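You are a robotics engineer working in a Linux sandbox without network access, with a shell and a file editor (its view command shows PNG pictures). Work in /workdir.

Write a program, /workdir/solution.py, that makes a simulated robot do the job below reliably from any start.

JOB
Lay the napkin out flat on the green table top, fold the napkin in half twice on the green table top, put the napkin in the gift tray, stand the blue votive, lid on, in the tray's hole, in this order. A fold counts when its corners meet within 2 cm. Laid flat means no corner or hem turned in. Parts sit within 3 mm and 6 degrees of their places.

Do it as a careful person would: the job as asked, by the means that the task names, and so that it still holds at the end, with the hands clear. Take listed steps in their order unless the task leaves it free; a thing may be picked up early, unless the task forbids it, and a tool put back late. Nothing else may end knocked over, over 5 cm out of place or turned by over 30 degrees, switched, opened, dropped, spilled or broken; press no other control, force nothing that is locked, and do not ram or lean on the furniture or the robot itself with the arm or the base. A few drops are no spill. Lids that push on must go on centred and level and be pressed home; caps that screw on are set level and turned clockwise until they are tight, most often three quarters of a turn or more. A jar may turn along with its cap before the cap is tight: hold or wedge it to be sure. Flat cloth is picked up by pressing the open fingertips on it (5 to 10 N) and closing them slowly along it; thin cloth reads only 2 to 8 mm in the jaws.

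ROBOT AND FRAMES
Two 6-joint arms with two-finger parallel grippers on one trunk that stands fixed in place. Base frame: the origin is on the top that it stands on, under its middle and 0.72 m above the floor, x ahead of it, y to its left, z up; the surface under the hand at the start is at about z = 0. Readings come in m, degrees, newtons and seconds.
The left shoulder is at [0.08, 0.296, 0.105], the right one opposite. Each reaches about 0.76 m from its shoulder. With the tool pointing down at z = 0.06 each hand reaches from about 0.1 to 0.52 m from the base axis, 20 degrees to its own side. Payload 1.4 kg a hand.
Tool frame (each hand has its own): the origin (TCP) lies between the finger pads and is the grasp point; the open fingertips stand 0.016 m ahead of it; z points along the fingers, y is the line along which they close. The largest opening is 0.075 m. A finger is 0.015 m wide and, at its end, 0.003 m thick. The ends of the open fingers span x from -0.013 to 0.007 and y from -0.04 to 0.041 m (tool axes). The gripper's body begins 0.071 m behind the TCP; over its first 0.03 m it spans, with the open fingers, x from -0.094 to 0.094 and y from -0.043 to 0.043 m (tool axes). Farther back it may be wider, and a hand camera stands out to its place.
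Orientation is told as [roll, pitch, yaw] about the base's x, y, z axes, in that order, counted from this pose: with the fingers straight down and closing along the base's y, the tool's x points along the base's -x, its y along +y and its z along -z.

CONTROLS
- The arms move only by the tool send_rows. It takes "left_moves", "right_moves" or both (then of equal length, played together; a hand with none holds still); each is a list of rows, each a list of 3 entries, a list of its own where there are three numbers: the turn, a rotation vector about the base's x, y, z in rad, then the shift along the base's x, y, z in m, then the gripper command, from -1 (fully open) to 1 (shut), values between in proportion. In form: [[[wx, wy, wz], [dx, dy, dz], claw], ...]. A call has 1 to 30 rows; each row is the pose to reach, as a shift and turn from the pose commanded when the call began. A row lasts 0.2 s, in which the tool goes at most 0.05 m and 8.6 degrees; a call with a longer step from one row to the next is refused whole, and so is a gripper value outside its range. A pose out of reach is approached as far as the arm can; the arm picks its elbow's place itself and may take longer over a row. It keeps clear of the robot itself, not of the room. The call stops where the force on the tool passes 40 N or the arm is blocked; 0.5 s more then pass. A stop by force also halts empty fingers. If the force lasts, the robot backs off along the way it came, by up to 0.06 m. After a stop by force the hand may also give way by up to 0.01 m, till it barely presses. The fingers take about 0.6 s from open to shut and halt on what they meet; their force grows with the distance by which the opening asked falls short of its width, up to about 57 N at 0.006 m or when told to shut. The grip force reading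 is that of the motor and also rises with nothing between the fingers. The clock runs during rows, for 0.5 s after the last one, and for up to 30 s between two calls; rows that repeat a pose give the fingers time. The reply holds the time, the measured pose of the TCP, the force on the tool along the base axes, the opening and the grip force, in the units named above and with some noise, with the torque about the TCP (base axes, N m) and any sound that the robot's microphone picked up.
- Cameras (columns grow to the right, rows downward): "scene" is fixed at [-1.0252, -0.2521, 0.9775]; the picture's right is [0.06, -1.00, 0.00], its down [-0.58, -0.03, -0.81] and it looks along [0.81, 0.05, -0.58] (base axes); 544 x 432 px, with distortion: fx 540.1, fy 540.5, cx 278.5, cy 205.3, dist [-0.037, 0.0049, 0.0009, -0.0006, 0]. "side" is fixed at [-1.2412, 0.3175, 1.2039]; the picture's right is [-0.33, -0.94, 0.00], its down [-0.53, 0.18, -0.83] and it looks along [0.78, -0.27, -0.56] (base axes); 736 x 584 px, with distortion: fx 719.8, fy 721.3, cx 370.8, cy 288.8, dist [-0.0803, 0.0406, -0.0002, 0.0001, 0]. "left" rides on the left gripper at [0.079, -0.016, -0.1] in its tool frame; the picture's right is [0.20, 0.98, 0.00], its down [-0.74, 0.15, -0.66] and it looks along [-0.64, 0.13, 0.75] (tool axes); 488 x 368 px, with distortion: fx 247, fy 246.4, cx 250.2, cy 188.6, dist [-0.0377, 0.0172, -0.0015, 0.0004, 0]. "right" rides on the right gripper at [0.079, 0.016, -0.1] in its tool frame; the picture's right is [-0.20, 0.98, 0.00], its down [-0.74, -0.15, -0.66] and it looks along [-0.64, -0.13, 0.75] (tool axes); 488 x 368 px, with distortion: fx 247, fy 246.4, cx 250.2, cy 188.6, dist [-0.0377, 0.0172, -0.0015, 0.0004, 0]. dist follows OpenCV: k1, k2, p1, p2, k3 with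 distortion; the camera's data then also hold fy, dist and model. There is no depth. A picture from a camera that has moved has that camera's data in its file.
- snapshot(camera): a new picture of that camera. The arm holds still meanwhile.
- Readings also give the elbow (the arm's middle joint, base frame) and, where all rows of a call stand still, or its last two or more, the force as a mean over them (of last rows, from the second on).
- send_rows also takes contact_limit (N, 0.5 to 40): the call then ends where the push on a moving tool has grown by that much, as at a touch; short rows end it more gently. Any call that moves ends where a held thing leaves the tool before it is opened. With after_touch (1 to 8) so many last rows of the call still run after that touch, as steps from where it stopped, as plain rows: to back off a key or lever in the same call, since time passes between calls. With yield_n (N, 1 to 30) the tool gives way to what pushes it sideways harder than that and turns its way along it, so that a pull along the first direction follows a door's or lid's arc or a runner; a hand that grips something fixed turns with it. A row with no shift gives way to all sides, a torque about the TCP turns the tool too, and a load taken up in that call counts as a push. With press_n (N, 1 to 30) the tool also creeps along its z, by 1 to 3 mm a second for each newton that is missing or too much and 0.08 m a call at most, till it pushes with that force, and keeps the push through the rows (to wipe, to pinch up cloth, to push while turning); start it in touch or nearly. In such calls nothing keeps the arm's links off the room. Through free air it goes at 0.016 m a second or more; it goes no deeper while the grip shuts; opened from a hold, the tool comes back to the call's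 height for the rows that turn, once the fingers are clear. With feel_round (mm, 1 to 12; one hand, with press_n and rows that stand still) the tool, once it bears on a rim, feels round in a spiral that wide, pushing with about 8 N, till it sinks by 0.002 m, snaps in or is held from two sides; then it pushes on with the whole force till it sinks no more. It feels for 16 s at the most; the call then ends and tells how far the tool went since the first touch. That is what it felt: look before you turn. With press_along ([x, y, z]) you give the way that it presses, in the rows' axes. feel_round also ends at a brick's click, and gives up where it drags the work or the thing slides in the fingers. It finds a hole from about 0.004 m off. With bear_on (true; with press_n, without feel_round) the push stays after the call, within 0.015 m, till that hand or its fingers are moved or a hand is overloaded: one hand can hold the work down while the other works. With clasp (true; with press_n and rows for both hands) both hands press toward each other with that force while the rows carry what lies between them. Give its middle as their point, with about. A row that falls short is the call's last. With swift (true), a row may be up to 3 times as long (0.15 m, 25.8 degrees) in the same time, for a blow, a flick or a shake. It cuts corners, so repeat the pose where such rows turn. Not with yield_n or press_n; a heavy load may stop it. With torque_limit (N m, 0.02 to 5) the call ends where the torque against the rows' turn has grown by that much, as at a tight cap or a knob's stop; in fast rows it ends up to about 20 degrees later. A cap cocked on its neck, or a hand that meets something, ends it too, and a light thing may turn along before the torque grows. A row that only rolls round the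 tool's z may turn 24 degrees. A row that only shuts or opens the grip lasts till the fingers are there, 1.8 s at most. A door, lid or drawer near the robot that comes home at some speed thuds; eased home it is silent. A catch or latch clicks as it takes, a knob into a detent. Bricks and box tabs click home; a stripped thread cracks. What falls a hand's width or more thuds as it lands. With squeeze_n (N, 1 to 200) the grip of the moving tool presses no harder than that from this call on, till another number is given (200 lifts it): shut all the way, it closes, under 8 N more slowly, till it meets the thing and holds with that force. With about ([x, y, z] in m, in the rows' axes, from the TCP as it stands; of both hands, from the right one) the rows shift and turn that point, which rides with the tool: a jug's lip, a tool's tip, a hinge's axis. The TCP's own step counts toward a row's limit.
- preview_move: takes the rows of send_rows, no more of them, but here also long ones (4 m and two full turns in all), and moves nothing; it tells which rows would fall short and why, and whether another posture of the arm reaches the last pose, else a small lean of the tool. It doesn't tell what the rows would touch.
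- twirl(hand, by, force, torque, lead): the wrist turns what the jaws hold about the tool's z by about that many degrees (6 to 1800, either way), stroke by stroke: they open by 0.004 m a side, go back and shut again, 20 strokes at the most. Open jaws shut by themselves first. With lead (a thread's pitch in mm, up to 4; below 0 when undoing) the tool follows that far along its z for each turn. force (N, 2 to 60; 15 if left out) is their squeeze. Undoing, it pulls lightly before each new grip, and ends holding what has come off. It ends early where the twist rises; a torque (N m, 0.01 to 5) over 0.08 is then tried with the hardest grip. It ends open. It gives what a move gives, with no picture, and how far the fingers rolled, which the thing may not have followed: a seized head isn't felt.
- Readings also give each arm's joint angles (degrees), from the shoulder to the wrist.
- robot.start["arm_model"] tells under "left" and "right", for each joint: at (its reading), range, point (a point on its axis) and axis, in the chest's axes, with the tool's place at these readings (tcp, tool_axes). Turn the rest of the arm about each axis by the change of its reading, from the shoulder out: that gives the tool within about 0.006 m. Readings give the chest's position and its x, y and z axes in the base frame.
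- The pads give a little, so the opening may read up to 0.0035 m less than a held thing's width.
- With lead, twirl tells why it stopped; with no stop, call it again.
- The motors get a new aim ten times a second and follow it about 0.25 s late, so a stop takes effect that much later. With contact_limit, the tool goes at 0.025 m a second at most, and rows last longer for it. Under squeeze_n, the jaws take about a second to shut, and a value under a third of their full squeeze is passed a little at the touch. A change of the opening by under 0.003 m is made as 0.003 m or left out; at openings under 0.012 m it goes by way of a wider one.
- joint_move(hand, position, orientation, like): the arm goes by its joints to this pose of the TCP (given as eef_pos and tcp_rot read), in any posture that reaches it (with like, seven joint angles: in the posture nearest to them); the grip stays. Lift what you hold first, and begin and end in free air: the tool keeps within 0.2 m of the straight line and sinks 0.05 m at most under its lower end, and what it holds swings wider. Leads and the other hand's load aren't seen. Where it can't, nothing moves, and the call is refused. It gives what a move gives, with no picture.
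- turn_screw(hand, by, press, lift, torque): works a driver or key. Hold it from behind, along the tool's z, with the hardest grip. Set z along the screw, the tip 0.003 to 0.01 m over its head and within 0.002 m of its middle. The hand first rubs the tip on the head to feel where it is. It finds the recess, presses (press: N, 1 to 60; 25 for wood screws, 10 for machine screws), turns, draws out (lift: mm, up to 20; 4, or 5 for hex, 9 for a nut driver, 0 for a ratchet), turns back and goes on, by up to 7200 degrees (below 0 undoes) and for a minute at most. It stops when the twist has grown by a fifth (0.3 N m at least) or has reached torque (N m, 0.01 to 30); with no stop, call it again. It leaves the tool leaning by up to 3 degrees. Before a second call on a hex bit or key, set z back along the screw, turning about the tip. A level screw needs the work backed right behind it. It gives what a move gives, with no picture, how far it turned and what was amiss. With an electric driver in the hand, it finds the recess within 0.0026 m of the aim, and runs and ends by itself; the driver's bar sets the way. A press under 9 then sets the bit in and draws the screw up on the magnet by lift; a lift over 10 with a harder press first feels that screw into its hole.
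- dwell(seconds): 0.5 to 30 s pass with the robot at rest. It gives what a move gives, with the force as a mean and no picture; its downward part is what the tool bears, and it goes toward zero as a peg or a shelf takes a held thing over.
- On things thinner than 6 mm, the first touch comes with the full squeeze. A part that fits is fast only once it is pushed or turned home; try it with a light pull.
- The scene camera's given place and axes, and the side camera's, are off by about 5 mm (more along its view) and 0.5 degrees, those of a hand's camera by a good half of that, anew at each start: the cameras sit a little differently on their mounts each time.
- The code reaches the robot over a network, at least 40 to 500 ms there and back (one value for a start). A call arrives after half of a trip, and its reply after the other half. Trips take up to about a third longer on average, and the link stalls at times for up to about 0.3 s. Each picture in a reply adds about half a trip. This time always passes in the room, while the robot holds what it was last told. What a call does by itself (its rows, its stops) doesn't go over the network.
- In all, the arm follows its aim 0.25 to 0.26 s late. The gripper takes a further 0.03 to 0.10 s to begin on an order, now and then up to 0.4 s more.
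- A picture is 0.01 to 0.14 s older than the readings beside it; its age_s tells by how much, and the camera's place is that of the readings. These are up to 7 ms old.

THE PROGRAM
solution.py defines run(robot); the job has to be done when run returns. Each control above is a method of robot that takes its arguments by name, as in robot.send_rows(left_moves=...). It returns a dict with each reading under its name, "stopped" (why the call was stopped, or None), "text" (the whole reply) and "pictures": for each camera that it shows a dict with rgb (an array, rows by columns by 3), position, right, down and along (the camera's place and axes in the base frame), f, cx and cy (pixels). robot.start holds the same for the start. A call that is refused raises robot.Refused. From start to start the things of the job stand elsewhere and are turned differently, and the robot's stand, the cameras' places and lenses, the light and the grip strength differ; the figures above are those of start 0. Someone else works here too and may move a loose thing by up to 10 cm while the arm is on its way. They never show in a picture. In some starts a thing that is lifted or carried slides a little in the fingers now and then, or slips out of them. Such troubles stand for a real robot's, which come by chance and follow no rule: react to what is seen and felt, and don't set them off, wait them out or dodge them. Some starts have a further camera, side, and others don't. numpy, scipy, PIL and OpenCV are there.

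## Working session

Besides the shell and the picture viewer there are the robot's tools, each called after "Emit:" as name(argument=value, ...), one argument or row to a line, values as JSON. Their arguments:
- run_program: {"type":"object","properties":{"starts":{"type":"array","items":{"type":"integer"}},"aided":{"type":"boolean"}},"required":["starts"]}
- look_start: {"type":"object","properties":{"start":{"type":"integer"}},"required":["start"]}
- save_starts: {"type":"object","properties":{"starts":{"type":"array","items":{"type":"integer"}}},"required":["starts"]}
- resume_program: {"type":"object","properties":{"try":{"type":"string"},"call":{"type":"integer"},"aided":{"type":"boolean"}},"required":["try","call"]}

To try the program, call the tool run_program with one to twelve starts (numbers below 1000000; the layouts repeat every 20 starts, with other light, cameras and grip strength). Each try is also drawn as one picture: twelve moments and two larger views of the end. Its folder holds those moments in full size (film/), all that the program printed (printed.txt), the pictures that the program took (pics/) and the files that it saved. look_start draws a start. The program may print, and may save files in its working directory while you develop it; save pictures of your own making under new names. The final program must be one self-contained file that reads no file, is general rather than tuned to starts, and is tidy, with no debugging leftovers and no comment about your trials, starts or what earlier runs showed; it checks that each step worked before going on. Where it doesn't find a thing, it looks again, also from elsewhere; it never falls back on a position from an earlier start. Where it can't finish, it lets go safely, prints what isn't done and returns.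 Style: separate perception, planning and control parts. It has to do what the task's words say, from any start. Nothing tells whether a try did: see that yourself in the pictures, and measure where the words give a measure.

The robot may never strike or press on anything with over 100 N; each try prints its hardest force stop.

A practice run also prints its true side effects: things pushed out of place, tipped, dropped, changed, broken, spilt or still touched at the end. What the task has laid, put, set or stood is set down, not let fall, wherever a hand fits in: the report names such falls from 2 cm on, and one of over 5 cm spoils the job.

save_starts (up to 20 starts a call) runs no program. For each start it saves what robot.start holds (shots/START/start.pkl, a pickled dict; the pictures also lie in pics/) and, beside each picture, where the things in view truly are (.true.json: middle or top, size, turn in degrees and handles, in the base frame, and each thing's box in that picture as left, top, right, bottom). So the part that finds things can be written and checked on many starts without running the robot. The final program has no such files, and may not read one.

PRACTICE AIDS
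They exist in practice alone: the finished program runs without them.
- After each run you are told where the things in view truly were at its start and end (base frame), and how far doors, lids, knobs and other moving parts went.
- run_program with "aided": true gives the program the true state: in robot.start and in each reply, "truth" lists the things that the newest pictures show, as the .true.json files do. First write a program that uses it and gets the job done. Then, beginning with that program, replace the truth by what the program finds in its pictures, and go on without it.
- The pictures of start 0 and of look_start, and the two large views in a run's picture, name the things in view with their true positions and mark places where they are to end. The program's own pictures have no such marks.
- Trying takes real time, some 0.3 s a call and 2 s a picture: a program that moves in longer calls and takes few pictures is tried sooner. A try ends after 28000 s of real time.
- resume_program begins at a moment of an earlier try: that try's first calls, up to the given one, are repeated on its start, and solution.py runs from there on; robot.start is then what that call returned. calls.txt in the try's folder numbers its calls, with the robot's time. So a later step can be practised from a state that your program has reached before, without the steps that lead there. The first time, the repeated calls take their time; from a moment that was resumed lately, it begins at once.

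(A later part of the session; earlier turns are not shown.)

```bash
cd /workdir; cat src/k_flatplan.py
```

```text
class Lay:
    """A way to lay the cloth down: the held edge runs along y through `point`, with that share of it on the first
    hold's side, and the rest trails from it away from the robot (`trail` 1) or toward it (-1). In a lay that is
    `turned`, the cloth doubles back under the held edge, so that its other end lies near the robot, underside up."""

    def __init__(self, point, share, trail, worth=1.0, turned=False):
        self.point, self.share, self.trail, self.worth, self.turned = np.array(point), share, trail, worth, turned
        self.line, self.hands = -trail * np.pi / 2, HANDS[::trail]

    def places(self, width):
        return [self.point + (s - self.share) * width * heading(self.line) for s in (0, 1)]


NEAR_LAY, FAR_LAY = Lay([0.064, 0.0], 0.5, 1), Lay([0.34, 0.0], 0.5, -1, 0.6)       # between the mast and the sill
HEAP_LAY = Lay([0.315, 0.0], 0.5, -1, 0.6)
CORNER_LAYS = Lay([0.064, 0.138], 0, 1), Lay([0.064, -0.138], 1, 1)       # the side at the held corner stays in reach
TURNED_LAY = Lay([0.197, 0.0], 0.5, 1, turned=True)


class Gather:
    """Draws a corner away from the wall, where no hand can stand upright on it: the fingers ruck up the cloth
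    behind the corner, the nearer one standing still."""

    FROM, STROKE = 0.335, 0.055

    def __init__(self, hold, arms):
        corner = hold.corner
        way = min((*corner.sides, corner.inward), key=lambda direction: direction[0])
        found = easiest_pinch(arms, Across(corner.point + 0.07 * way + 0.022 * corner.inward, bearing(way), FULL_OPENING))
        self.hand, self.start = found or (None, None)
        self.shift = self.STROKE * way

    def __bool__(self):
        return self.hand is not None

    def moves(self, start):
        """From where the hand has touched down."""
        way = at_height(unit(self.start.gather), 0.0)
        return [Move(start + way * stroke / 2, opening=FULL_OPENING - stroke) for stroke in np.linspace(0, self.STROKE, 5)[1:]]


class Spread:
    """Two holds on one edge, the cloth lying to the left of the way from the first to the second. They are at most
    `widest` apart on the cloth, and `whole` if they are surely the edge's ends. `promise` tells what spreading them will do."""

    def __init__(self, holds, widest, promise, lays, whole=False):
        self.holds, self.widest, self.promise, self.lays, self.whole = holds, widest, promise, lays, whole
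        self.carry = self.lay = self.gathers = None

    def repeats(self, pair):
        return cdist([hold.point for hold in self.holds], pair).min(1).max() < 0.05

    def plan(self, arms, may_gather=True):
        """Chooses how to lay the cloth down and how to hold it; returns the worth of that."""
        self.gathers = [Gather(hold, arms) if may_gather and hold.corner and hold.point[0] > Gather.FROM else None for hold in self.holds]
        holds = [hold.shifted(gather.shift) if gather else hold for hold, gather in zip(self.holds, self.gathers)]
        line, best = bearing(self.holds[1].point - self.holds[0].point), 0.0
        for lay in self.lays:
            swing = wrap(lay.line - line)
            if abs(swing) < np.radians(115) and lay.worth > best:
                goals = [hold.moved(place, swing + wrap(line + back - hold.line))
                         for hold, place, back in zip(holds, lay.places(self.widest), (0.0, np.pi))]
                carry = Carry(arms, dict(zip(lay.hands, holds)), dict(zip(lay.hands, goals)))
                worth = lay.worth / (1 + 0.02 * carry.cost + (carry.cost / 8) ** 3)
                if worth > best:
                    best, self.carry, self.lay = worth, carry, lay
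        return self.promise * best * (0.85 if any(self.gathers) else 1.0)

    def after_gathers(self, napkin, arms):
        """The same spread with its corners where they have got to; None if it cannot be made."""
        holds, corners = [], [corner for corner in napkin.corners() if corner.score > 0.15]
        for side, (hold, gather) in enumerate(zip(self.holds, self.gathers)):
            hold = hold.shifted(gather.shift) if gather else hold
            near = [c for c in corners if np.linalg.norm(c.point - hold.point) < (0.06 if gather else 0.03)]
            holds.append(Hold.at_corner(near[0], side) if near and self.holds[side].corner else hold)
        spread = Spread(holds, self.widest, self.promise, self.lays, self.whole)
        return spread if spread.plan(arms, may_gather=False) else None

    def region(self):
        """Points all over where the cloth will lie."""
        first, second = self.lay.places(min(self.widest, SIDE) + 0.04)
        back, ahead = (-0.13, 0.11) if self.lay.turned else (0.0, self.lay.trail * SIDE)
        return np.array([at_height(first + (second - first) * a + [back + (ahead - back) * b, 0.0], 0.0)
                         for a in np.linspace(0, 1, 5) for b in np.linspace(0, 1, 5) if a in (0, 1) or b in (0, 0.5, 1)])


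class Hang:
    """The way of the two hands that hold a spread, from their `aims` on the table up and down again."""

    FARTHEST = 0.38        # hanging cloth stays in front of the sill
    SWEEP = 0.018          # the hands land moving toward each other, so that the corners beside them trail outward

    def __init__(self, spread, arms, aims):
        self.arms, self.carry, self.trail = arms, spread.carry, np.array([spread.lay.trail, 0.0])
        self.points, self.yaws = {h: aims[h][0] for h in HANDS}, {h: yaw_of(aims[h][1]) for h in HANDS}
        left, right = (self.carry.lay[h].place + self.carry.lay[h].gather for h in HANDS)
        self.taken, self.laid, self.end = (self.points["left"] - self.points["right"])[:2], left - right, (left + right) / 2
        self.widest = np.linalg.norm(self.laid) + 0.028
        self.gap = min(np.linalg.norm(self.taken), self.widest)
        self.top = 0.31 if spread.whole else 0.33       # a corner may hang lower than a side is long
        self.over, self.turned = np.array([0.21, self.end[1]]), spread.lay.turned

    def stage(self, centre, z, gap=None, done=1.0):
        """The hands that share of the way through their turn; one that would be too far swings round the other."""
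        gap = gap or self.gap
        across = gap * heading(bearing(self.taken) + done * wrap(bearing(self.laid) - bearing(self.taken)))
        places = {h: centre + SIGN[h] * across / 2 for h in HANDS}
        near, far = sorted(HANDS, key=lambda h: places[h][0])
        places[near][0] = np.clip(places[near][0], 0.07, self.FARTHEST)
        ahead = min(abs(across[0]), self.FARTHEST - places[near][0])
        places[far] = places[near] + [ahead, SIGN[far] * np.sign(across[1]) * np.sqrt(gap ** 2 - ahead ** 2)]
        back = wrap(bearing(places["left"] - places["right"]) - bearing(across))
        return {h: Move.easy(self.arms[h], at_height(places[h], z), self.yaws[h] + done * self.carry.turns[h] + back) for h in HANDS}

    def lift(self):
        middle = (self.points["left"] + self.points["right"])[:2] / 2
        return [{h: Move(self.points[h] + UP * 0.04) for h in HANDS}, self.stage((2 * middle + self.over) / 3, 0.15, done=0.35),
                self.stage((middle + 2 * self.over) / 3, 0.24, done=0.7), self.stage(self.over, self.top)]

    def stretched(self):
        return self.stage(self.over, self.top, self.widest)

    def shake(self):
        return [self.stage(self.over + [x, 0.0], self.top + z) for x, z in [(0.04, 0.02), (-0.04, 0.0)] * 3]

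    def ready(self):
        return self.stage(np.array([0.228 if self.trail[0] > 0 else 0.07, self.end[1]]), self.top)

    def lay(self):
        """Stages and speeds. Toward the wall the hem is tossed out under the sill, so that it is drawn back taut."""
        if self.turned:
            way = [(0.096, self.top, 0.34), (0.096, self.top - 0.005, 0.17), (0.101, 0.09 + self.top / 2, 0.4), (0.315, 0.085, 0.17)]
        elif self.trail[0] > 0:
            way = [(0.36, self.top, 0.34), (0.36, self.top - 0.005, 0.17), (0.355, 0.09 + self.top / 2, 0.4)]
        else:
            way = [(0.036, self.top - 0.025, 0.1), (0.08, self.top - 0.06, 0.17)]
        way.append((self.end[0] + 0.044 * self.trail[0], 0.035, 0.17))
        stages = [(self.stage(np.array([x, self.end[1]]), z), speed) for x, z, speed in way]
        for run, z, sweep in ((0.02, 0.022, 0.0), (0.004, 0.012, 0.55 * self.SWEEP), (0.0, 0.008, self.SWEEP)):
            centre, half = self.end + run * self.trail, (self.gap / 2 - sweep) * unit(self.laid)
            stages.append(({h: Move(tip_over(centre + SIGN[h] * half, z, p.axes), p.axes) for h, p in self.carry.lay.items()}, 0.17))
        return stages

    def releases(self):
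        """The pinches to undo at the end, which also takes back the sweep."""
        return {h: Pinch(p.place, p.axes, p.opening, p.gather - 0.75 * SIGN[h] * self.SWEEP * unit(self.laid))
                for h, p in self.carry.lay.items()}


def hold_at_end(napkin, point, line):
    """A hold where the outline comes to an end, be that a corner or not."""
    points = napkin.points[:, :2]
    return Hold(point, bearing(points[np.linalg.norm(points - point, axis=1) < 0.05].mean(0) - point), line, care=1.0)


def outermost(napkin, direction, line):
    """A hold at the end of the cloth that lies farthest in that direction."""
    return hold_at_end(napkin, napkin.points[np.argmax(napkin.points[:, :2] @ heading(direction)), :2], line)


def soundness(*corners):
    """From 0 to 1: how safely the corners can be held. A pinch on a flawed corner creases it further."""
    return np.prod([np.interp(corner.score, [0.1, 0.6], [0.4, 1.0]) for corner in corners])


def turning_spreads(napkin):
    """For a napkin with little amiss but a corner tucked under, which no hanging undoes: turned over, it can be wiped out."""
    if napkin.nearly_flat and (flaws := napkin.flaws()):
        corners = napkin.square_corners()
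        promise = soundness(corners[3], corners[0]) * (3.0 if any(flaw.vertex[0] > 0.2 for flaw in flaws) else 2.0)
        yield Spread((Hold.at_corner(corners[3], 0), Hold.at_corner(corners[0], 1)), SIDE, promise, [TURNED_LAY], True)


def corner_spreads(napkin, corners):
    """Spreads by two corners that may be neighbours: they lay the napkin out."""
    for a, b in itertools.permutations(corners, 2):
        apart, line = np.linalg.norm(b.point - a.point), bearing(b.point - a.point)
        holds = Hold.at_corner(a, 0), Hold.at_corner(b, 1)
        askew = max(abs(wrap(holds[0].line - line)), abs(wrap(holds[1].line - line - np.pi)))
        if not 0.22 < apart < SIDE + 0.02 or askew > np.radians(55):
            continue
        off = np.linalg.norm(napkin.edge_from(a, 0) - b.point, axis=1)
        length = max(np.argmin(off) * TopView.CELL, apart) if off.min(initial=1.0) < 0.01 else max(apart, SIDE - 0.03)
        agree = napkin.squarish or (a.hemmed_side, b.hemmed_side) == ((0, 1) if a.hem == b.hem else (1, 0))
        promise = soundness(a, b) * np.interp(SIDE - length, [0.0, 0.035, 0.09], [1.7, 1.1, 0.6])
        promise *= (1.0 if agree else 0.7) * napkin.edge_likeness(a.point, b.point) / (1 + 0.3 * askew)
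        yield Spread(holds, SIDE, promise, [NEAR_LAY] if napkin.nearly_flat else [NEAR_LAY, FAR_LAY], agree and length > SIDE - 0.03)


def edge_spreads(napkin, corners):
    """Spreads by a corner and the far end of one of its edges: they bare the edge on its other side."""
    for corner, side in itertools.product(corners, (0, 1)):
        edge, sense = napkin.edge_from(corner, side), 1 - 2 * side
        end = max(edge, key=lambda point: point @ heading(bearing(corner.sides[side]) + 0.1 * sense), default=corner.point)
        apart, line = np.linalg.norm(end - corner.point), bearing(end - corner.point)
        bend = sense * wrap(line - bearing(corner.sides[side]))
        if apart > 0.21 and np.radians(-20) < bend < np.radians(36):
            holds = Hold.at_corner(corner, side), hold_at_end(napkin, end, line + np.pi)
            promise = corner.score ** 0.6 * np.interp(apart, [0.21, 0.28], [0.6, 0.9]) * (1 - (bend / np.radians(55)) ** 2)
            promise *= napkin.edge_likeness(*(corner.point, end)[::sense]) * (0.6 if napkin.squarish else 1.0)
            yield Spread(holds[::sense], SIDE + 0.005, promise, [CORNER_LAYS[side], FAR_LAY])


def blind_spreads(napkin):
    """Spreads by the two ends of a heap: a corner then hangs lowest, and comes to lie open toward the robot."""
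    for line in np.radians([90, 70, 110, 50, 130, 30, 150]):
        holds = outermost(napkin, line + np.pi, line), outermost(napkin, line, line + np.pi)
        apart = np.linalg.norm(holds[1].point - holds[0].point)
        if apart > 0.19:
            promise = (0.4 + 0.5 * min(apart, SIDE)) * np.interp(napkin.area / SIDE ** 2, [0.4, 0.7], [1.0, 0.5])
            yield Spread(holds, SIDE + 0.05, promise, [HEAP_LAY])


def best_spread(napkin, arms, tried):
    """The most promising spread that the arms can make, or None. The pairs of points in `tried` have been of little use."""
    heaped = napkin.area < 0.31 * SIDE ** 2
    corners = [c for c in (napkin.square_corners() if napkin.squarish else napkin.corners()) if c.score > (0.9 if heaped else 0.08 if napkin.squarish else 0.15)][:6]
    spreads = [*turning_spreads(napkin), *corner_spreads(napkin, corners), *edge_spreads(napkin, corners), *blind_spreads(napkin)]
    for spread in spreads:
        spread.promise *= 0.7 ** sum(spread.repeats(pair) for pair in tried)
    best, best_worth = None, 0.08
    for spread in sorted(spreads, key=lambda s: -s.promise):
        if spread.promise > best_worth:
            worth = spread.plan(arms)
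            if worth > best_worth:
                best, best_worth = spread, worth
    return best


def best_streak(napkin, arms, tried, directions=YAWS[::3]):
    """The hand and the pinch for picking the cloth up by its end in one of the directions, or None."""
    options = []
    for direction, (hand, arm) in itertools.product(directions, arms.items()):
        hold = outermost(napkin, direction, direction + np.pi)
        grips = Grips(arm, hold)
        if len(grips.q):
            stale = sum(cdist([hold.point], pair).min() < 0.05 for pair in tried)
            outlying = np.linalg.norm(hold.point - napkin.points[:, :2].mean(0))
            options.append((0.2 * grips.costs[0] + stale - 5 * outlying, hand, hold.pinch(grips.axes[0])))
    return min(options, key=lambda option: option[0])[1:] if options else None


class Wipe:
    """Smooths a corner that stands up or is turned over. One finger pins the cloth, while the other skims outward
    over it and then presses the corner down."""

    LEAST, TILT = 0.012, np.radians(5)

    def __init__(self, flaw, arms):
        begin = np.clip(2 * flaw.depth + 0.014, 0.04, 0.068)        # of the outer finger, from the vertex
        self.stroke = min(begin - 0.008, FULL_OPENING - self.LEAST)
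        hold = Across(flaw.vertex + (begin - self.stroke) * flaw.inward, bearing(flaw.inward), self.LEAST + self.stroke)
        self.hand, end = easiest_pinch(arms, hold) or (None, None)
        if self.hand:
            self.inward = at_height(unit(end.gather), 0.0)
            self.start = Pinch(end.place + self.stroke / 2 * self.inward[:2], end.axes, self.LEAST)

    def moves(self, start, axes):
        """From where the hand has touched down."""
        moves = []
        for share, tilt in [(share, self.TILT) for share in np.linspace(0.0, 1.0, 6)] + [(1.0, 0.0)] * 3:
            opening = self.LEAST + self.stroke * share
            point = start - self.inward * self.stroke / 2 * share + UP * tilt * opening / 2
            moves.append(Move(point, turn(tilt * np.cross(UP, self.inward)) @ axes, opening))
        return moves
```

```bash
cd /workdir; cat src/i_cloth.py
```

```text
SIDE, LAYER = 0.312, 0.0022              # the napkin, and how thick a layer of it lies
STRIPE_PERIOD, STRIPE_WIDTH = 0.039, 0.0097


@functools.lru_cache(maxsize=2)
def level_grid(x, y, reach_x, reach_y, z, cell):
    steps = [np.arange(middle - reach, middle + reach - cell / 2, cell) for middle, reach in ((x, reach_x), (y, reach_y))]
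    return np.dstack(np.meshgrid(*steps, [z])).astype(np.float32)


class TopView:
    """A picture laid onto a level plane, one cell a millimetre; x runs along the columns."""

    CELL = 0.001

    def __init__(self, view, centre, reach, z=0.001):
        self.view, self.z = view, z
        self.origin = np.asarray(centre[:2], float) - reach
        self.points = level_grid(*centre[:2], *np.broadcast_to(reach, 2), z, self.CELL)
        bands = np.array_split(self.points, 8)        # to spare memory
        self.pixels = np.concatenate([view.project(band).astype(np.float32) for band in bands])
        self.seen = view.shows(self.pixels)
        self.red = self.layer(view.colours.red)

    def layer(self, image):
        return cv2.remap(image, self.pixels, None, cv2.INTER_LINEAR)

    def at(self, layer, xy):
        return sample_at(layer.astype(np.float32, copy=False), (np.asarray(xy) - self.origin) / self.CELL)

    def outline(self, mask):
        """The mask's outer contours, anticlockwise, with points a millimetre apart."""
        loops = []
        for contour in cv2.findContours(mask.astype(np.uint8), cv2.RETR_EXTERNAL, cv2.CHAIN_APPROX_NONE)[0]:
            if len(contour) > 40:
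                points = ndimage.gaussian_filter1d(contour[::-1, 0] * self.CELL + self.origin, 1.2, axis=0, mode="wrap")
                arc = np.r_[0, np.cumsum(np.linalg.norm(np.diff(points, axis=0), axis=1))]
                even = np.arange(0, arc[-1], self.CELL)
                loops.append(np.c_[np.interp(even, arc, points[:, 0]), np.interp(even, arc, points[:, 1])])
        return loops


class Corner:
    """A pointed place of the cloth's outline. `sides` are the directions of its two edges, the
    cloth lying to the left of the first; `score` tells how much it looks like a corner of the napkin."""

    def __init__(self, point, sides, score, hem=None, hemmed_side=None, eye=None):
        self.point, self.sides, self.score = point, sides, score
        self.hem, self.hemmed_side = hem, hemmed_side     # white hem or not; the side that the stripes run along
        self.eye = eye

    @property
    def inward(self):
        return unit(self.sides.sum(0))


class Flaw:
    """A corner that should reach to `vertex`, while the cloth begins only `depth` from there."""

    def __init__(self, vertex, inward, depth):
        self.vertex, self.inward, self.depth = vertex, inward, depth


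class ClothView(TopView):
    """The napkin in one picture."""

    def __init__(self, view, centre, reach, open_table, z=0.001):
        super().__init__(view, centre, reach, z)
        self.seen &= open_table(self.points, view.place)
        self._mend_clipping()
        orange = (self.layer(view.colours.orange.astype(np.float32)) > 0.5) & self.seen
        orange = cv2.morphologyEx(orange.astype(np.uint8), cv2.MORPH_OPEN, np.ones((3, 3), np.uint8))
        near = cv2.distanceTransform(1 - orange, cv2.DIST_L2, 3) < 0.016 / self.CELL
        self.cloth = ndimage.binary_opening((self.red > 0.135) & near & self.seen, iterations=2)
        self.table = self.seen & (self.red < 0.135)
        self.area = self.cloth.sum() * self.CELL ** 2

    def _mend_clipping(self):
        """Where the picture clips, white stripes lose their hue, and glare on the table looks like them."""
        level = self.layer(self.view.colours.brightest)
        disc = cv2.getStructuringElement(cv2.MORPH_ELLIPSE, (17, 17))
        glare = cv2.morphologyEx(((level > 226) & (self.red < 0.3)).astype(np.uint8), cv2.MORPH_OPEN, disc)
        glare = ndimage.binary_dilation(glare, iterations=6) & (self.red < 0.3)
        self.red = np.where(glare, 0.0, np.maximum(self.red, 0.25 * np.clip((level - 226) / 20, 0, 1))).astype(np.float32)

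    def grain(self):
        """The stripes' direction, as complex numbers with four times its angle, so that along and across are alike."""
        slope = sum(ndimage.gaussian_filter(self.red, 1.5, order) * part for order, part in (((0, 1), 1), ((1, 0), 1j)))
        return slope ** 4 / (np.abs(slope) ** 2 + 1e-12) * ndimage.binary_erosion(self.cloth, iterations=6)

    def stripe_start(self, point, way):
        """Where a white stripe begins, going that way, if one does so close to the point; else the point."""
        steps = np.arange(-0.02, 0.03, 0.0005)
        band = point + steps[:, None, None] * way + np.linspace(-0.008, 0.008, 5)[:, None] * left_of(way)
        shown = self.at(self.cloth, band) + 1e-6
        red = np.average(self.at(self.red, band), axis=1, weights=shown)
        stripe, offsets = np.convolve(red, np.full(20, 0.05), "valid"), steps[:-19]
        start = int(np.argmin(np.where(np.abs(offsets) < 0.012, stripe, np.inf)))
        plain = shown.max(1)[start - 6:start + 26].min() > 0.5 and stripe[start] < min(stripe[start - 1], stripe[start + 1], np.median(red) - 0.2)
        return point + offsets[start] * way if plain else point

    def edge_line(self, points):
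        """A point and the direction of the line through a piece of outline, and how far the piece strays from it."""
        along = unit(points[-1] - points[0])
        outward, steps = np.array([along[1], -along[0]]), np.arange(-0.005, 0.0041, 0.0005)
        points = points + half_way(self.at(self.red, points[:, None] + steps[:, None] * outward), steps)[:, None] * outward
        middle = points.mean(0)
        direction = np.linalg.svd(points - middle, full_matrices=False)[2][0]
        direction *= np.sign(direction @ along)
        return middle, direction, float(np.std((points - middle) @ left_of(direction)))

    def corners(self):
        found = []
        for loop in self.outline(self.cloth):
            ahead, behind = np.roll(loop, -11, 0) - loop, np.roll(loop, 11, 0) - loop
            angle = (np.arctan2(behind[:, 1], behind[:, 0]) - np.arctan2(ahead[:, 1], ahead[:, 0])) % (2 * np.pi)
            for i in np.nonzero((angle == ndimage.minimum_filter1d(angle, 21, mode="wrap")) & (angle < np.radians(135)))[0]:
                around = np.roll(loop, 30 - i, 0)[:61]
                outside = loop[i] + 0.006 * np.array([heading(a) for a in np.linspace(0, 6.28, 12)])
                if len(around) == 61 and self.at(self.seen, outside).min() > 0.5:
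                    found.append(self._judge(around))
        return sorted(found, key=lambda c: -c.score)

    def _judge(self, around):
        """The corner at the middle of 61 points of outline."""
        (a, first, stray_a), (b, second, stray_b) = self.edge_line(around[35:50]), self.edge_line(around[11:26])
        sides, apex = np.array([first, -second]), around[30]
        angle = (bearing(sides[1]) - bearing(sides[0])) % (2 * np.pi)
        point = apex
        if np.radians(50) < angle < np.radians(140):
            point = crossing(a, first, b, second)
        blunt = max((apex - point) @ unit(sides.sum(0)) - 0.003, 0.0)
        if blunt > 0.003:
            point = apex
        steps = np.arange(0.003, 0.046, 0.0015)
        u, v = np.meshgrid(steps, steps, indexing="ij")
        patch = point + u[..., None] * sides[0] + v[..., None] * sides[1]
        red = self.at(self.red, patch)
        whiteness = np.clip((np.percentile(red, 75) * 0.93 - red) / 0.36, 0, 1)
        weight = np.exp(-(u * u + v * v) / (2 * 0.02 ** 2)) * self.at(self.seen, patch)
        missing = np.average(red < 0.135, weights=weight + 1e-9)
        fits = []
        for hemmed_side, depth in enumerate((v, u)):
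            for hem in (True, False):
                phase = wrap((depth if hem else -depth) - STRIPE_WIDTH / 2, STRIPE_PERIOD)
                phase = np.where(hem | (depth > STRIPE_WIDTH), phase, 1.0)
                white = np.clip((STRIPE_WIDTH / 2 - np.abs(phase)) / 0.004 + 0.5, 0, 1)
                fits.append((np.average(np.abs(white - whiteness), weights=weight + 1e-9), hem, hemmed_side))
        misfit, hem, hemmed_side = min(fits)
        faults = np.array([(angle - np.pi / 2) / np.radians(14), blunt / 0.002, max(stray_a, stray_b) / 0.0009,
                           misfit / 0.2, missing / 0.2])
        corner = Corner(point, sides, float(1 / (1 + 0.25 * faults @ faults) ** 2), hem, hemmed_side, self.view.place)
        corner.faults = faults
        return corner


class ClothMap:
    """The napkin as several pictures show it together."""

    def __init__(self, centre, reach, open_table):
        self.centre, self.reach, self.open_table = centre, reach, open_table
        self.views = []

    def add(self, view):
        latest = ClothView(view, self.centre, self.reach, self.open_table)
        self.views.append(latest)
        self.table = np.any([v.table for v in self.views], axis=0)
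        self.cloth = np.any([v.cloth for v in self.views], axis=0) & ~self.table
        if self.cloth.any():
            self.cloth &= largest_part(ndimage.binary_dilation(self.cloth, iterations=25))
        self.points = latest.points[self.cloth].astype(float)
        self.area = self.cloth.sum() * latest.CELL ** 2

    def near_end(self):
        """The map of only that part of the cloth which is nearest to the robot."""
        part = ClothMap([self.points[:, 0].min() + 0.03, self.centre[1]], (0.06, 0.3), self.open_table)
        for seen in self.views:
            part.add(seen.view)
        return part

    def region(self):
        """Points all over the cloth and a little beyond."""
        box = self.rectangle()[0]
        box = box + 0.02 * np.array([unit(point - box.mean(0)) for point in box])
        return np.array([at_height(a + (b - a) * share, 0.0) for a, b in zip(box, np.roll(box, -1, 0)) for share in np.arange(0, 1, 0.25)]
                        + [at_height(box.mean(0), 0.0)])

    def unseen_rim(self):
        """Points next to the cloth that no picture has shown yet."""
        grid = self.views[0]
        rim = ndimage.binary_dilation(self.cloth, iterations=10) & ~np.any([v.seen for v in self.views], axis=0)
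        points = grid.points[rim]
        return points[self.open_table(points, np.array([0.2, 0.0, 1.0]))]

    def corners(self):
        """All pictures' corners, best first, each only once."""
        kept = []
        for corner in sorted((c for v in self.views for c in v.corners()), key=lambda c: -c.score):
            if all(np.linalg.norm(corner.point - k.point) > 0.014 for k in kept):
                kept.append(corner)
        return kept

    @property
    def squarish(self):
        return self.area > 0.68 * SIDE ** 2 and self.rectangle()[1] > 0.78

    @property
    def nearly_flat(self):
        return self.area > 0.91 * SIDE ** 2 and self.squarish

    def square_corners(self):
        """The four corners of a napkin that lies nearly open, judged also by how well they fill out its quadrangle."""
        box, points, seen, found = self.quadrangle(), self.points[:, :2], self.corners(), []
        for i, vertex in enumerate(box):
            sides = np.array([unit(box[(i + 1) % 4] - vertex), unit(box[i - 1] - vertex)])
            depth = (points - vertex) @ unit(sides.sum(0))
            tip = points[depth < depth.min() + 0.002].mean(0)
            fill = 1 / (1 + (max(depth.min(), 0.0) / 0.012) ** 2)
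            near = [c for c in seen if np.linalg.norm(c.point - tip) < 0.014 or c.score > 0.5 and np.linalg.norm(c.point - vertex) < 0.07]
            if near and near[0].score > 0.5:
                found.append(near[0])
            else:
                found.append(Corner(tip, sides, fill * (0.3 + 0.6 * (near[0].score if near else 0.0))))
        return found

    def edge_likeness(self, start, end):
        """From 0 to 1: whether the cloth lies to the left of that line, with its stripes along or across it."""
        along = unit(end - start)
        share, depth = ((self.views[0].points[..., :2] - start) @ direction for direction in (along, left_of(along)))
        band = self.cloth & (depth > 0.0) & (depth < 0.05) & (share > 0.0) & (share < np.linalg.norm(end - start))
        grain = np.concatenate([view.grain()[band] for view in self.views])
        square = np.real(grain.sum() * np.exp(-4j * bearing(along))) / (np.abs(grain).sum() + 1e-9)
        return np.interp(square, [-0.5, 0.3], [0.4, 1.0]) * np.mean(depth[self.cloth] > -0.02) ** 1.5

    def edge_from(self, corner, side):
        """The outline from a corner on, along one of its sides, for as long as it leads away from it."""
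        loops = self.views[0].outline(self.cloth)
        if not loops:
            return np.zeros((0, 2))
        loop = min(loops, key=lambda points: np.linalg.norm(points - corner.point, axis=1).min())[::1 - 2 * side]
        points = np.roll(loop, -np.argmin(np.linalg.norm(loop - corner.point, axis=1)), 0)[:340]
        distance = np.linalg.norm(points - corner.point, axis=1)
        astray = np.nonzero((np.maximum.accumulate(distance) > distance + 0.006)
                            | (distance < 0.8 * np.arange(len(points)) * TopView.CELL - 0.012))[0]
        return points[:astray[0]] if len(astray) else points

    def has_moved(self, view):
        """Whether a new picture shows bare table well inside the cloth's outline, which is vague for a heap."""
        tolerance = 0.008 if self.rectangle()[1] > 0.88 else 0.024
        inside = cv2.distanceTransform(self.cloth.astype(np.uint8), cv2.DIST_L2, 3) > tolerance / TopView.CELL
        seen = ClothView(view, self.centre, self.reach, self.open_table)
        steep = np.linalg.norm(seen.points - view.place, axis=-1) < 1.7 * view.place[2]
        return np.sum(inside & steep & seen.table) > 300

    def rectangle(self):
        """The smallest rectangle round the cloth: its corners, anticlockwise, and the share that the cloth fills."""
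        box = cv2.boxPoints(cv2.minAreaRect(self.points[:, :2].astype(np.float32) * 1000)).astype(float) / 1000
        box = box[np.argsort([bearing(p - box.mean(0)) for p in box])]
        return box, self.area / np.prod(np.linalg.norm(box[1:3] - box[:2], axis=1) + TopView.CELL)

    def side_points(self, start, end):
        """Points of the outline near that side of the rectangle as the pictures show them, and how much each is to be trusted."""
        outward, depths = -left_of(unit(end - start)), np.arange(-0.004, 0.04, 0.001)
        thickness, steps = LAYER * min(SIDE ** 2 / self.area, 4), np.arange(-0.005, 0.0041, 0.0005)
        points, weights = [], []
        for station, view in itertools.product(np.linspace(start, end, 36)[3:-3], self.views):
            inside = view.at(self.cloth, station - depths[:, None] * outward) > 0.5
            line = station + (np.arange(0.012, -0.008, -0.001) - depths[np.argmax(inside)])[:, None] * outward
            cloth = view.at(view.cloth, line) > 0.5
            if inside.any() and cloth.any() and not cloth[0] and view.at(view.seen, line[3:]).min() > 0.5:
                edge = line[np.argmax(cloth)]
                slant = (edge - view.view.place[:2]) @ outward / view.view.place[2]
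                shift = half_way(view.at(view.red, edge + steps[:, None] * outward)[None], steps)[0]
                points.append(edge + (shift - thickness * max(slant, 0.0)) * outward)
                weights.append(1 / (1 + (slant / 0.25) ** 2) ** 2)
        return np.array(points), np.array(weights)

    def side_line(self, start, end):
        """A point and the direction of the line along the outline near that side of the rectangle."""
        along, (points, weights) = unit(end - start), self.side_points(start, end)
        if len(points) < 8:
            return start, along
        run, depth, misses = (points - start) @ along, (points - start) @ left_of(along), 0.0
        for _ in range(6):
            slope, offset = np.polyfit(run, depth, 1, w=np.sqrt(weights / np.hypot(misses, 0.001)))
            misses = depth - slope * run - offset
        return start + offset * left_of(along), unit(along + slope * left_of(along))

    def quadrangle(self):
        """Where the lines along the cloth's four sides meet: near right, far right, far left, near left."""
        box = self.rectangle()[0]
        lines = [self.side_line(start, end) for start, end in zip(box, np.roll(box, -1, 0))]
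        return np.array([crossing(*lines[i - 1], *lines[i]) for i in range(4)])

    def flaws(self):
        """For a napkin that lies nearly open: the corners that are not out and flat, the worst first."""
        box, corners, found = self.quadrangle(), self.corners(), []
        for i, vertex in enumerate(box):
            inward = unit(unit(box[(i + 1) % 4] - vertex) + unit(box[i - 1] - vertex))
            depths = np.arange(-0.02, 0.08, 0.001)
            lines = vertex + depths[:, None, None] * inward + np.linspace(-0.004, 0.004, 3)[:, None] * left_of(inward)
            depth = depths[np.argmax(self.views[0].at(self.cloth, lines).max(1) > 0.5)]
            score = max((c.score for c in corners if np.linalg.norm(c.point - vertex) < 0.02), default=0.0)
            if score < (0.25 if depth < 0.009 else 0.7):
                found.append(Flaw(vertex, inward, depth))
        return sorted(found, key=lambda flaw: -flaw.depth)

    def stripe_way(self):
        """The direction from the whitest hem into the cloth. Going that way, a white stripe starts at the napkin's middle."""
        box, hems = self.quadrangle(), []
        for start, end in zip(box, np.roll(box, -1, 0)):
            inward = left_of(unit(end - start))
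            band = np.linspace(start, end, 60)[6:-6, None] + np.arange(0.002, 0.009, 0.001)[:, None] * inward
            reds = np.concatenate([view.at(view.red, band)[view.at(view.cloth, band) > 0.5] for view in self.views])
            hems.append((reds.mean() if len(reds) else np.inf, inward))
        return min(hems, key=lambda hem: hem[0])[1]

    def lies_neat(self, folds):
        """Whether the outline is that of the napkin lying flat with all its corners out, or with so many true folds."""
        size = SIDE * np.array([(1, 1), (0.5, 1), (0.5, 0.5)][folds])
        if not 0.953 < self.area / size.prod() < 1.25:
            return False
        box = self.quadrangle()
        sides = np.linalg.norm(box - np.roll(box, -1, 0), axis=1).reshape(2, 2)
        if np.abs(sides - size).max() > (0.021, 0.018, 0.02)[folds]:
            return False
        return folds > 0 or not self.flaws()
```

```bash
cd /workdir; cat src/k_foldplan.py src/m_hands.py
```

```text
class Abreast:
    """Both hands on a line through `centre`, the left one ahead in the direction `line`, each closing across it.
    They lean `apart` (left, right), and `tilt` (left, right) makes the fingers point to the right of the line.
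    With their cameras turned `inward`, hands that differ in tilt can be close together without leaning apart."""

    def __init__(self, centre, line, z, apart=0.0, tilt=0.0, inward=False):
        self.centre, self.line, self.z, self.inward = np.array(centre), line, z, inward
        self.apart, self.tilt = (dict(zip(HANDS, np.radians(np.broadcast_to(x, 2)))) for x in (apart, tilt))

    def axes(self, hand):
        along = at_height(heading(self.line), 0.0)
        yaw = self.line - np.pi * ((hand == "left") != self.inward)
        return turn(-self.tilt[hand] * along) @ turn(SIGN[hand] * self.apart[hand] * np.cross(UP, along)) @ tool_axes(yaw)

    def move(self, hand, gap):
        return Move(at_height(self.centre + SIGN[hand] * gap / 2 * heading(self.line), self.z), self.axes(hand))


class Fold:
    """A fold made from the middle: both hands pinch the cloth on the line of the fold and lift it till its two halves
    hang side by side (`lift`), then draw it down onto the table (`lay`). The half on the trailing side ends on top."""

    FLICK = (0.02, 0.172), (0.144, 0.168), (0.214, 0.168), (0.123, 0.082), (0.06, 0.035), (0.022, 0.026), (0.0, 0.013)
    FLICK_SPEEDS = [0.69] * 4 + [0.15] * 2

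    def __init__(self, places, openings, stripes, apart, stretch, inward=False, skew=np.zeros(2)):
        places = {h: places[h] + SIGN[h] * skew for h in HANDS}
        self.centre, self.line = (places["left"] + places["right"]) / 2, bearing(places["left"] - places["right"])
        self.gap, self.inward = np.linalg.norm(places["left"] - places["right"]) + stretch + 0.001, inward
        stand = Abreast(self.centre, self.line, 0.0, apart, 0.0, inward)
        stripes = stripes if abs(stripes @ heading(self.line)) < 0.5 else None
        self.pinches = {h: Pinch(places[h], stand.axes(h), opening, SIGN[h] * stretch * heading(self.line), None, stripes, SIGN[h] * skew)
                        for h, opening in zip(HANDS, openings)}
        self.lift, self.lay, self.trail = [], [], 0.0

    def landing(self, end, trail, apart, tilts):
        """The stages from where the cloth hangs free to where the fold lies at `end`. The halves' ends curl outward when
        they leave the table and would land turned under, so a flick swings them out along `trail` as they come down."""
        self.trail = trail
        return [Abreast(end + run * heading(trail), trail + np.pi / 2, z, lean, tilt, self.inward)
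                for (run, z), lean, tilt in zip(self.FLICK, apart, tilts)]

    def region(self):
        """Points all over where the folded napkin will lie."""
        end, half = self.lay[-1], (self.gap / 2 + 0.03) * heading(self.lay[-1].line)
        return np.array([at_height(end.centre + share * half + run * heading(self.trail), 0.0)
                         for share in np.linspace(-1, 1, 5) for run in (-0.02, 0.07, 0.16)])


def first_fold(napkin, wider):
    """For the flat napkin, with pinches that much wider than the least. The strip is laid with its open side away from the robot."""
    corners, places = napkin.quadrangle(), {}
    for hand, near, far in (("right", *corners[:2]), ("left", *corners[:1:-1])):
        hidden = SIDE - np.linalg.norm(near - far)       # in ripples; the larger ones lie in the near half
        places[hand] = far + unit(near - far) * (SIDE / 2 - 0.1 * hidden - 0.4 * min(hidden, 0.007))
    across = unit(places["left"] - places["right"])
    fold = Fold({h: places[h] - SIGN[h] * 0.018 * across for h in HANDS}, [0.032 + wider] * 2, napkin.stripe_way(), 7, 0.007)
    top, *fold.lay = fold.landing(np.array([0.138, 0.0]), 0.0, (14, 14, 14, 12, 9, 7, 4), (10, 25, 38, 18, 5, 3, -2))
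    fold.lift = [Abreast(fold.centre, fold.line, z, apart, tilt) for z, apart, tilt in ((0.1, 10, 0), (0.172, 14, 12))] + [top]
    return fold


def second_fold(napkin, wider):
    """For the strip. The right hand takes its open side, and the fold is laid toward the right.
    The line between the pinches is a little skew, as the top half swings toward the open side when it lands."""
    corners = napkin.quadrangle()
    along = unit(corners[3] - corners[0])       # the first fold's own line, which is to come to lie on itself
    middle, across = corners.mean(0), left_of(along)
    near, far = (crossing(middle, across, a, b - a) for a, b in (corners[::3], corners[1:3]))
    fold = Fold({"right": far + 0.025 * across, "left": near - 0.016 * across}, (0.032 + wider, 0.052 + wider),
                napkin.stripe_way(), (0, -4), 0.0, inward=True, skew=0.0018 * along)
    top, *fold.lay = fold.landing(np.array([0.19, -0.1]), np.radians(87), [0] * 7,
                                  [(-5, 34)] * 3 + [(-3, 37)] * 2 + [(0, 40), (0, 42)])
    fold.lift = [Abreast(fold.centre, fold.line, z, (0, -2), tilt, True) for z, tilt in ((0.09, (-3, 37)), (0.17, (-7, 33)))] + [top]
    return fold


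class Delivery:
    """The folded napkin's way into the tray. One hand pinches the corner in which both folds meet and draws it
    diagonal first, so low that the rest trails and its open edges come last."""

    OPENING, INSET, AHEAD = 0.048, 0.017, 0.05        # the pinch is that far ahead of the napkin's middle

    def __init__(self, arm, corners):
        self.arm, self.diagonal = arm, unit(unit(corners[1] - corners[0]) + unit(corners[3] - corners[0]))
        gather = self.diagonal * self.OPENING / 2
        place = corners[0] + self.INSET * self.diagonal + gather
        facing = arm.facing(place)
        yaw = facing + max(wrap(bearing(self.diagonal) - np.pi / 2 - facing), -1.95)
        self.pinch = Pinch(place, tool_axes(yaw), self.OPENING, gather)

    def _move(self, xy, z, way):
        outreach = np.linalg.norm(xy - self.arm.chain.foot)
        lean = heading(self.arm.facing(xy)) * 2.4 * max(outreach - 0.42, 0.0)
        return Move(at_height(xy, z), tool_axes(bearing(way) + np.pi / 2, lean))

    @staticmethod
    def _end(tray):
        """Where the pinch is to end, and the direction of the compartment's diagonal toward the robot."""
        ahead = -tray.axes[:2, 0]
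        way = unit(ahead - left_of(ahead))
        return tray.at(BED_MIDDLE)[:2] + Delivery.AHEAD * way, way

    def approach(self, tray):
        """Along the table, round the arm's foot, to just before the tray."""
        start, foot = self.pinch.place + self.pinch.gather, self.arm.chain.foot
        return [Move(at_height(start, 0.012)), self._move(start + [0.0, -0.05], 0.018, heading(np.radians(-105))),
                self._move(foot + [0.17, 0.08], 0.02, heading(np.radians(-70))), self._move(foot + [0.23, -0.1], 0.02, heading(np.radians(-75)))]

    def entry(self, tray):
        """Up over the tray's far corner, along the diagonal and down into the compartment."""
        end, way = self._end(tray)
        corner = end - 0.22 * way
        before = corner - 0.1 * heading(bearing(way) + np.radians(53))
        return [self._move(before, 0.05, corner - before), self._move(corner, 0.055, heading(bearing(way) + np.radians(25)))] + [
            self._move(end - run * way, z, way) for run, z in ((0.15, 0.055), (0.08, 0.045), (0.02, 0.025), (0.0, 0.015))]

    def release(self, tray):
        end, way = self._end(tray)
        return Pinch(end, None, self.OPENING, -way * self.OPENING / 2)
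class Hands:
    """What the hands do with cloth."""

    PINCH_PRESS, RELEASE_PRESS, SQUEEZE = 7.5, 3, 52
    THINNEST, TIGHT = 0.0004, 0.0045       # openings: with any cloth, and with all layers clamped

    def __init__(self, motion, eyes):
        self.motion, self.eyes = motion, eyes

    def park(self, hand, aside=0.12, roll=0.0):
        """Takes the hand out of the other one's way, to that far outside its own foot."""
        motion, arm = self.motion, self.motion.arms[hand]
        point = at_height(arm.chain.foot + [0.15, SIGN[hand] * aside], 0.15)
        motion.travel({hand: arm.reach(point, arm.easy_axes(point, arm.facing(point) + roll)[None])[0][0]}, FULL_OPENING)

    def holds_cloth(self, *hands):
        return all(self.THINNEST < self.motion.reading(h, "opening") < 0.02 for h in hands)

    def through(self, stages, **options):
        """Takes both hands through the stages; returns whether they got there with the cloth."""
        stopped = self.motion.go({h: [stage[h] for stage in stages] for h in HANDS}, slack=0.06, **options)
        if stopped == "fell short":
            stopped = self.motion.go(stages[-1], slack=0.06)
        return not stopped and self.holds_cloth(*HANDS)

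    def press(self, moves, force, speed=0.18, least_rows=3, **options):
        """Sets the fingers on the table just below them and plays the moves, keeping up their push."""
        motion = self.motion
        paths = motion.plan(moves, speed, least_rows)[0]
        motion.play({h: [(motion.aimed_joints(h), motion.opening[h])] * 5 + path for h, path in paths.items()},
                    rest=1, press_n=force, press_along=[0, 0, -1], **options)

    def hover(self, pinches):
        """Brings the open hands above their pinches."""
        postures, neighbour = {}, None
        for hand, pinch in pinches.items():
            arm = self.motion.arms[hand]
            q, reached = arm.reach(at_height(pinch.place, 0.004), pinch.axes[None])
            postures[hand], miss = arm.follow(at_height(pinch.place, 0.07), pinch.axes, q[0], neighbour)
            neighbour = arm.balls(postures[hand])
            if not reached[0] or miss > 0.02:
                return False
        return not self.motion.travel(postures, FULL_OPENING, floor=0.06)

    def look_again(self, hand, pinch, napkin):
        """Aims the pinch anew from close by. Returns whether the cloth is still where it was."""
        view = self.eyes.picture(hand)
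        close = ClothView(view, pinch.place, 0.11, self.eyes.open_table)
        if pinch.stripes is not None:
            pinch.place = close.stripe_start(pinch.place - pinch.beside, pinch.stripes) + pinch.beside
        if pinch.corner:
            offsets = [c.point - pinch.corner.point for c in close.corners() if c.score > 0.6 * pinch.corner.score]
            offset = min(offsets, key=np.linalg.norm, default=np.ones(2))
            if np.linalg.norm(offset) < 0.012:
                pinch.place = pinch.place + offset
                return True
        return not (napkin and napkin.has_moved(view))

    def come_down(self, pinches, napkin):
        """Brings the open fingers down onto the cloth, unless it no longer lies as the map shows it."""
        return self.hover(pinches) and all(self.look_again(h, p, napkin) for h, p in pinches.items()) and self.touch_down(pinches)

    def touch_down(self, pinches):
        motion = self.motion
        above = {h: Move(tip_over(p.place, 0.018, p.axes), p.axes, p.opening) for h, p in pinches.items()}
        return not (motion.go(above, speed=0.12, least_rows=2, rest=1) or
                    motion.go({h: motion.leading(h, tip_over(p.place, 0.006, p.axes), p.axes) for h, p in pinches.items()}, least_rows=2))

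    def pinch(self, pinches, napkin=None, tries=3):
        """Pinches up the cloth; returns whether all the hands hold it. A hand that comes up empty tries again."""
        motion = self.motion
        down = self.come_down(pinches, napkin)
        for tries_left in reversed(range(tries)):
            if not down:
                break
            self.press({h: [Move(motion.aim(h)[0] + at_height(p.gather, 0.0) * share, opening=p.opening * (1 - share))
                            for share in (0.5, 1.0)] for h, p in pinches.items()}, self.PINCH_PRESS, squeeze_n=self.SQUEEZE)
            pinches = {h: p.bolder() for h, p in pinches.items() if not self.holds_cloth(h)}
            if not pinches:
                return True
            if tries_left:
                motion.go({h: Move(motion.aim(h)[0] + UP * 0.018, opening=0.02) for h in pinches}, least_rows=3)
                down = self.touch_down(pinches)
        return False

    def unpinch(self, pinches, wider=0.014):
        """Undoes pinches on the table, the fingers wiping the cloth back to where they took it from."""
        motion = self.motion
        moves = {}
        for hand, pinch in pinches.items():
            start, wipe = motion.aim(hand)[0], at_height(pinch.gather, 0.0) * (1 + wider / pinch.opening)
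            moves[hand] = [Move(motion.arms[hand].off_foot(start - wipe * share), opening=(pinch.opening + wider) * share)
                           for share in (0.4, 0.7, 1.0)]
        self.press(moves, self.RELEASE_PRESS)

    def put_down(self, pinches):
        """Lowers whatever the hands hold to the table and lets go."""
        motion = self.motion
        shut = {h: p for h, p in pinches.items() if motion.opening[h] < 0.02}
        aims = {h: motion.aim(h) for h in shut}
        if any(point[2] > 0.02 for point, _ in aims.values()):
            middle = np.mean([point for point, _ in aims.values()], axis=0)
            shift = np.array([np.clip(middle[0] - middle[2], 0.14, 0.28) - middle[0], 0.0])
            motion.go({h: Move.easy(motion.arms[h], at_height(point[:2] + shift, 0.012), yaw_of(axes)) for h, (point, axes) in aims.items()},
                      slack=0.06)
            motion.go({h: Move(opening=Hold.OPENING) for h in shut}, least_rows=3)
        elif shut:
            self.unpinch(shut, wider=0.004)

    def draw_out(self, hand):
        """Hangs the cloth from the one hand that holds it, draws it across the middle of the table and lets go."""
        motion, (point, axes) = self.motion, self.motion.aim(hand)
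        way = [at_height(point, max(point[2], 0.12))]
        way += [[0.22, SIGN[hand] * y, z] for y, z in ((-0.14, 0.4), (0.0, 0.2), (0.13, 0.04), (0.17, 0.012))]
        if motion.go({hand: [Move.easy(motion.arms[hand], place, yaw_of(axes)) for place in way]}, speed=0.22, slack=0.06):
            return False
        return not motion.go({hand: Move(opening=Hold.OPENING)}, least_rows=3)

    def streak(self, hand, pinch, napkin):
        """Draws the cloth out from one pinch."""
        self.park(OTHER[hand])
        done = self.pinch({hand: pinch}, napkin) and self.draw_out(hand)
        self.put_down({hand: pinch})
        return done

    def spread(self, spread, napkin):
        """Hangs the cloth from two pinches, draws it taut and lays it down. If a hand loses it, the other draws it out."""
        if self.pinch(spread.carry.take, napkin):
            hang = Hang(spread, self.motion.arms, {h: self.motion.aim(h) for h in HANDS})
            if self.hang_up(hang) and self.lay_down(hang):
                self.unpinch(hang.releases())
                return True
            for hand in HANDS:
                if self.holds_cloth(hand) and not self.holds_cloth(OTHER[hand]) and self.motion.aim(hand)[0][2] > 0.06:
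                    self.park(OTHER[hand])
                    self.draw_out(hand)
        self.put_down(spread.carry.take)
        return False

    def wipe(self, wipe, napkin):
        hand = wipe.hand
        self.park(OTHER[hand])
        if self.come_down({hand: wipe.start}, napkin):
            self.press({hand: wipe.moves(*self.motion.aim(hand))}, self.RELEASE_PRESS, least_rows=1)

    def gather(self, gather, napkin):
        hand = gather.hand
        self.park(OTHER[hand])
        if self.come_down({hand: gather.start}, napkin):
            self.press({hand: gather.moves(self.motion.aim(hand)[0])}, self.RELEASE_PRESS, least_rows=1)
            self.motion.go({hand: Move(self.motion.aim(hand)[0] + UP * 0.05)})

    def gap(self):
        return float(np.linalg.norm((self.motion.tip("left")[0] - self.motion.tip("right")[0])[:2]))

    def hang_up(self, hang):
        """Lifts the cloth and draws it taut; returns whether it hangs so."""
        if not self.through(hang.lift(), speed=0.2):
            return False
        self.through([hang.stretched()], contact_limit=7)
        hang.gap = np.clip(self.gap() - 0.003, hang.gap, hang.widest)
        return self.holds_cloth(*HANDS)

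    def lay_down(self, hang):
        """Shakes the cloth out, lets it come to rest and lays it down."""
        stages, speeds = zip(*hang.lay())
        return (self.through(hang.shake() + [hang.ready()], speed=[0.5] * 6 + [0.15], rest=5)
                and self.through(stages, speed=speeds))

    def pinch_in_turn(self, fold, napkin):
        """For pinches too close for two upright hands: the right hand goes first and stays tilted out of the way."""
        motion, tilted = self.motion, Abreast(fold.centre, fold.line, 0.0, -2, 42, fold.inward).axes("right")
        self.park("left", aside=-0.02, roll=-1.6)
        if not self.pinch({"right": fold.pinches["right"]}, napkin, tries=1):
            return False
        place = motion.aim("right")[0]
        if motion.reading("right", "opening") > self.TIGHT:        # a flat-topped loop props the jaws open; tilted loosely, it collapses
            motion.go({"right": [Move(at_height(place, 0.006), opening=0.013), Move(at_height(place, 0.011), tilted)]}, least_rows=2)
            motion.go({"right": Move(opening=0.0)}, least_rows=2)
        else:
            motion.go({"right": [Move(at_height(place, 0.007)), Move(at_height(place, 0.014), tilted)]})
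        return self.holds_cloth("right") and self.pinch({"left": fold.pinches["left"]}, tries=1)

    def fold(self, fold, napkin):
        """Makes the fold; returns whether the cloth was held till it lay on the table."""
        motion = self.motion
        if self.pinch_in_turn(fold, napkin) if fold.inward else self.pinch(fold.pinches, napkin, tries=1):
            lift, lay = ([{h: stage.move(h, fold.gap) for h in HANDS} for stage in stages] for stages in (fold.lift, fold.lay))
            if self.through(lift, speed=0.13, rest=2) and self.through(lay, speed=fold.FLICK_SPEEDS):
                back = at_height(-heading(fold.trail), 0.0)
                motion.go({h: Move(motion.aim(h)[0] + 0.012 * back, opening=0.025) for h in HANDS}, least_rows=4)
                motion.go({h: [Move(motion.aim(h)[0] + 0.025 * back + UP * z) for z in (0.003, 0.06)] for h in HANDS}, speed=0.1)
                return True
        self.put_down(fold.pinches)
        return False

    def deliver(self, hand, delivery, napkin, tray, find_tray):
        """Draws the folded napkin into the tray, which `find_tray` finds again on the way."""
        motion = self.motion
        if self.pinch({hand: delivery.pinch}, napkin) and not motion.go({hand: delivery.approach(tray)}, speed=0.12, rest=1):
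            tray = find_tray()
            if self.holds_cloth(hand) and not motion.go({hand: delivery.entry(tray)}, speed=0.12):
                self.unpinch({hand: delivery.release(tray)}, wider=0.004)
                return True
        self.put_down({hand: delivery.pinch})
        return False
```

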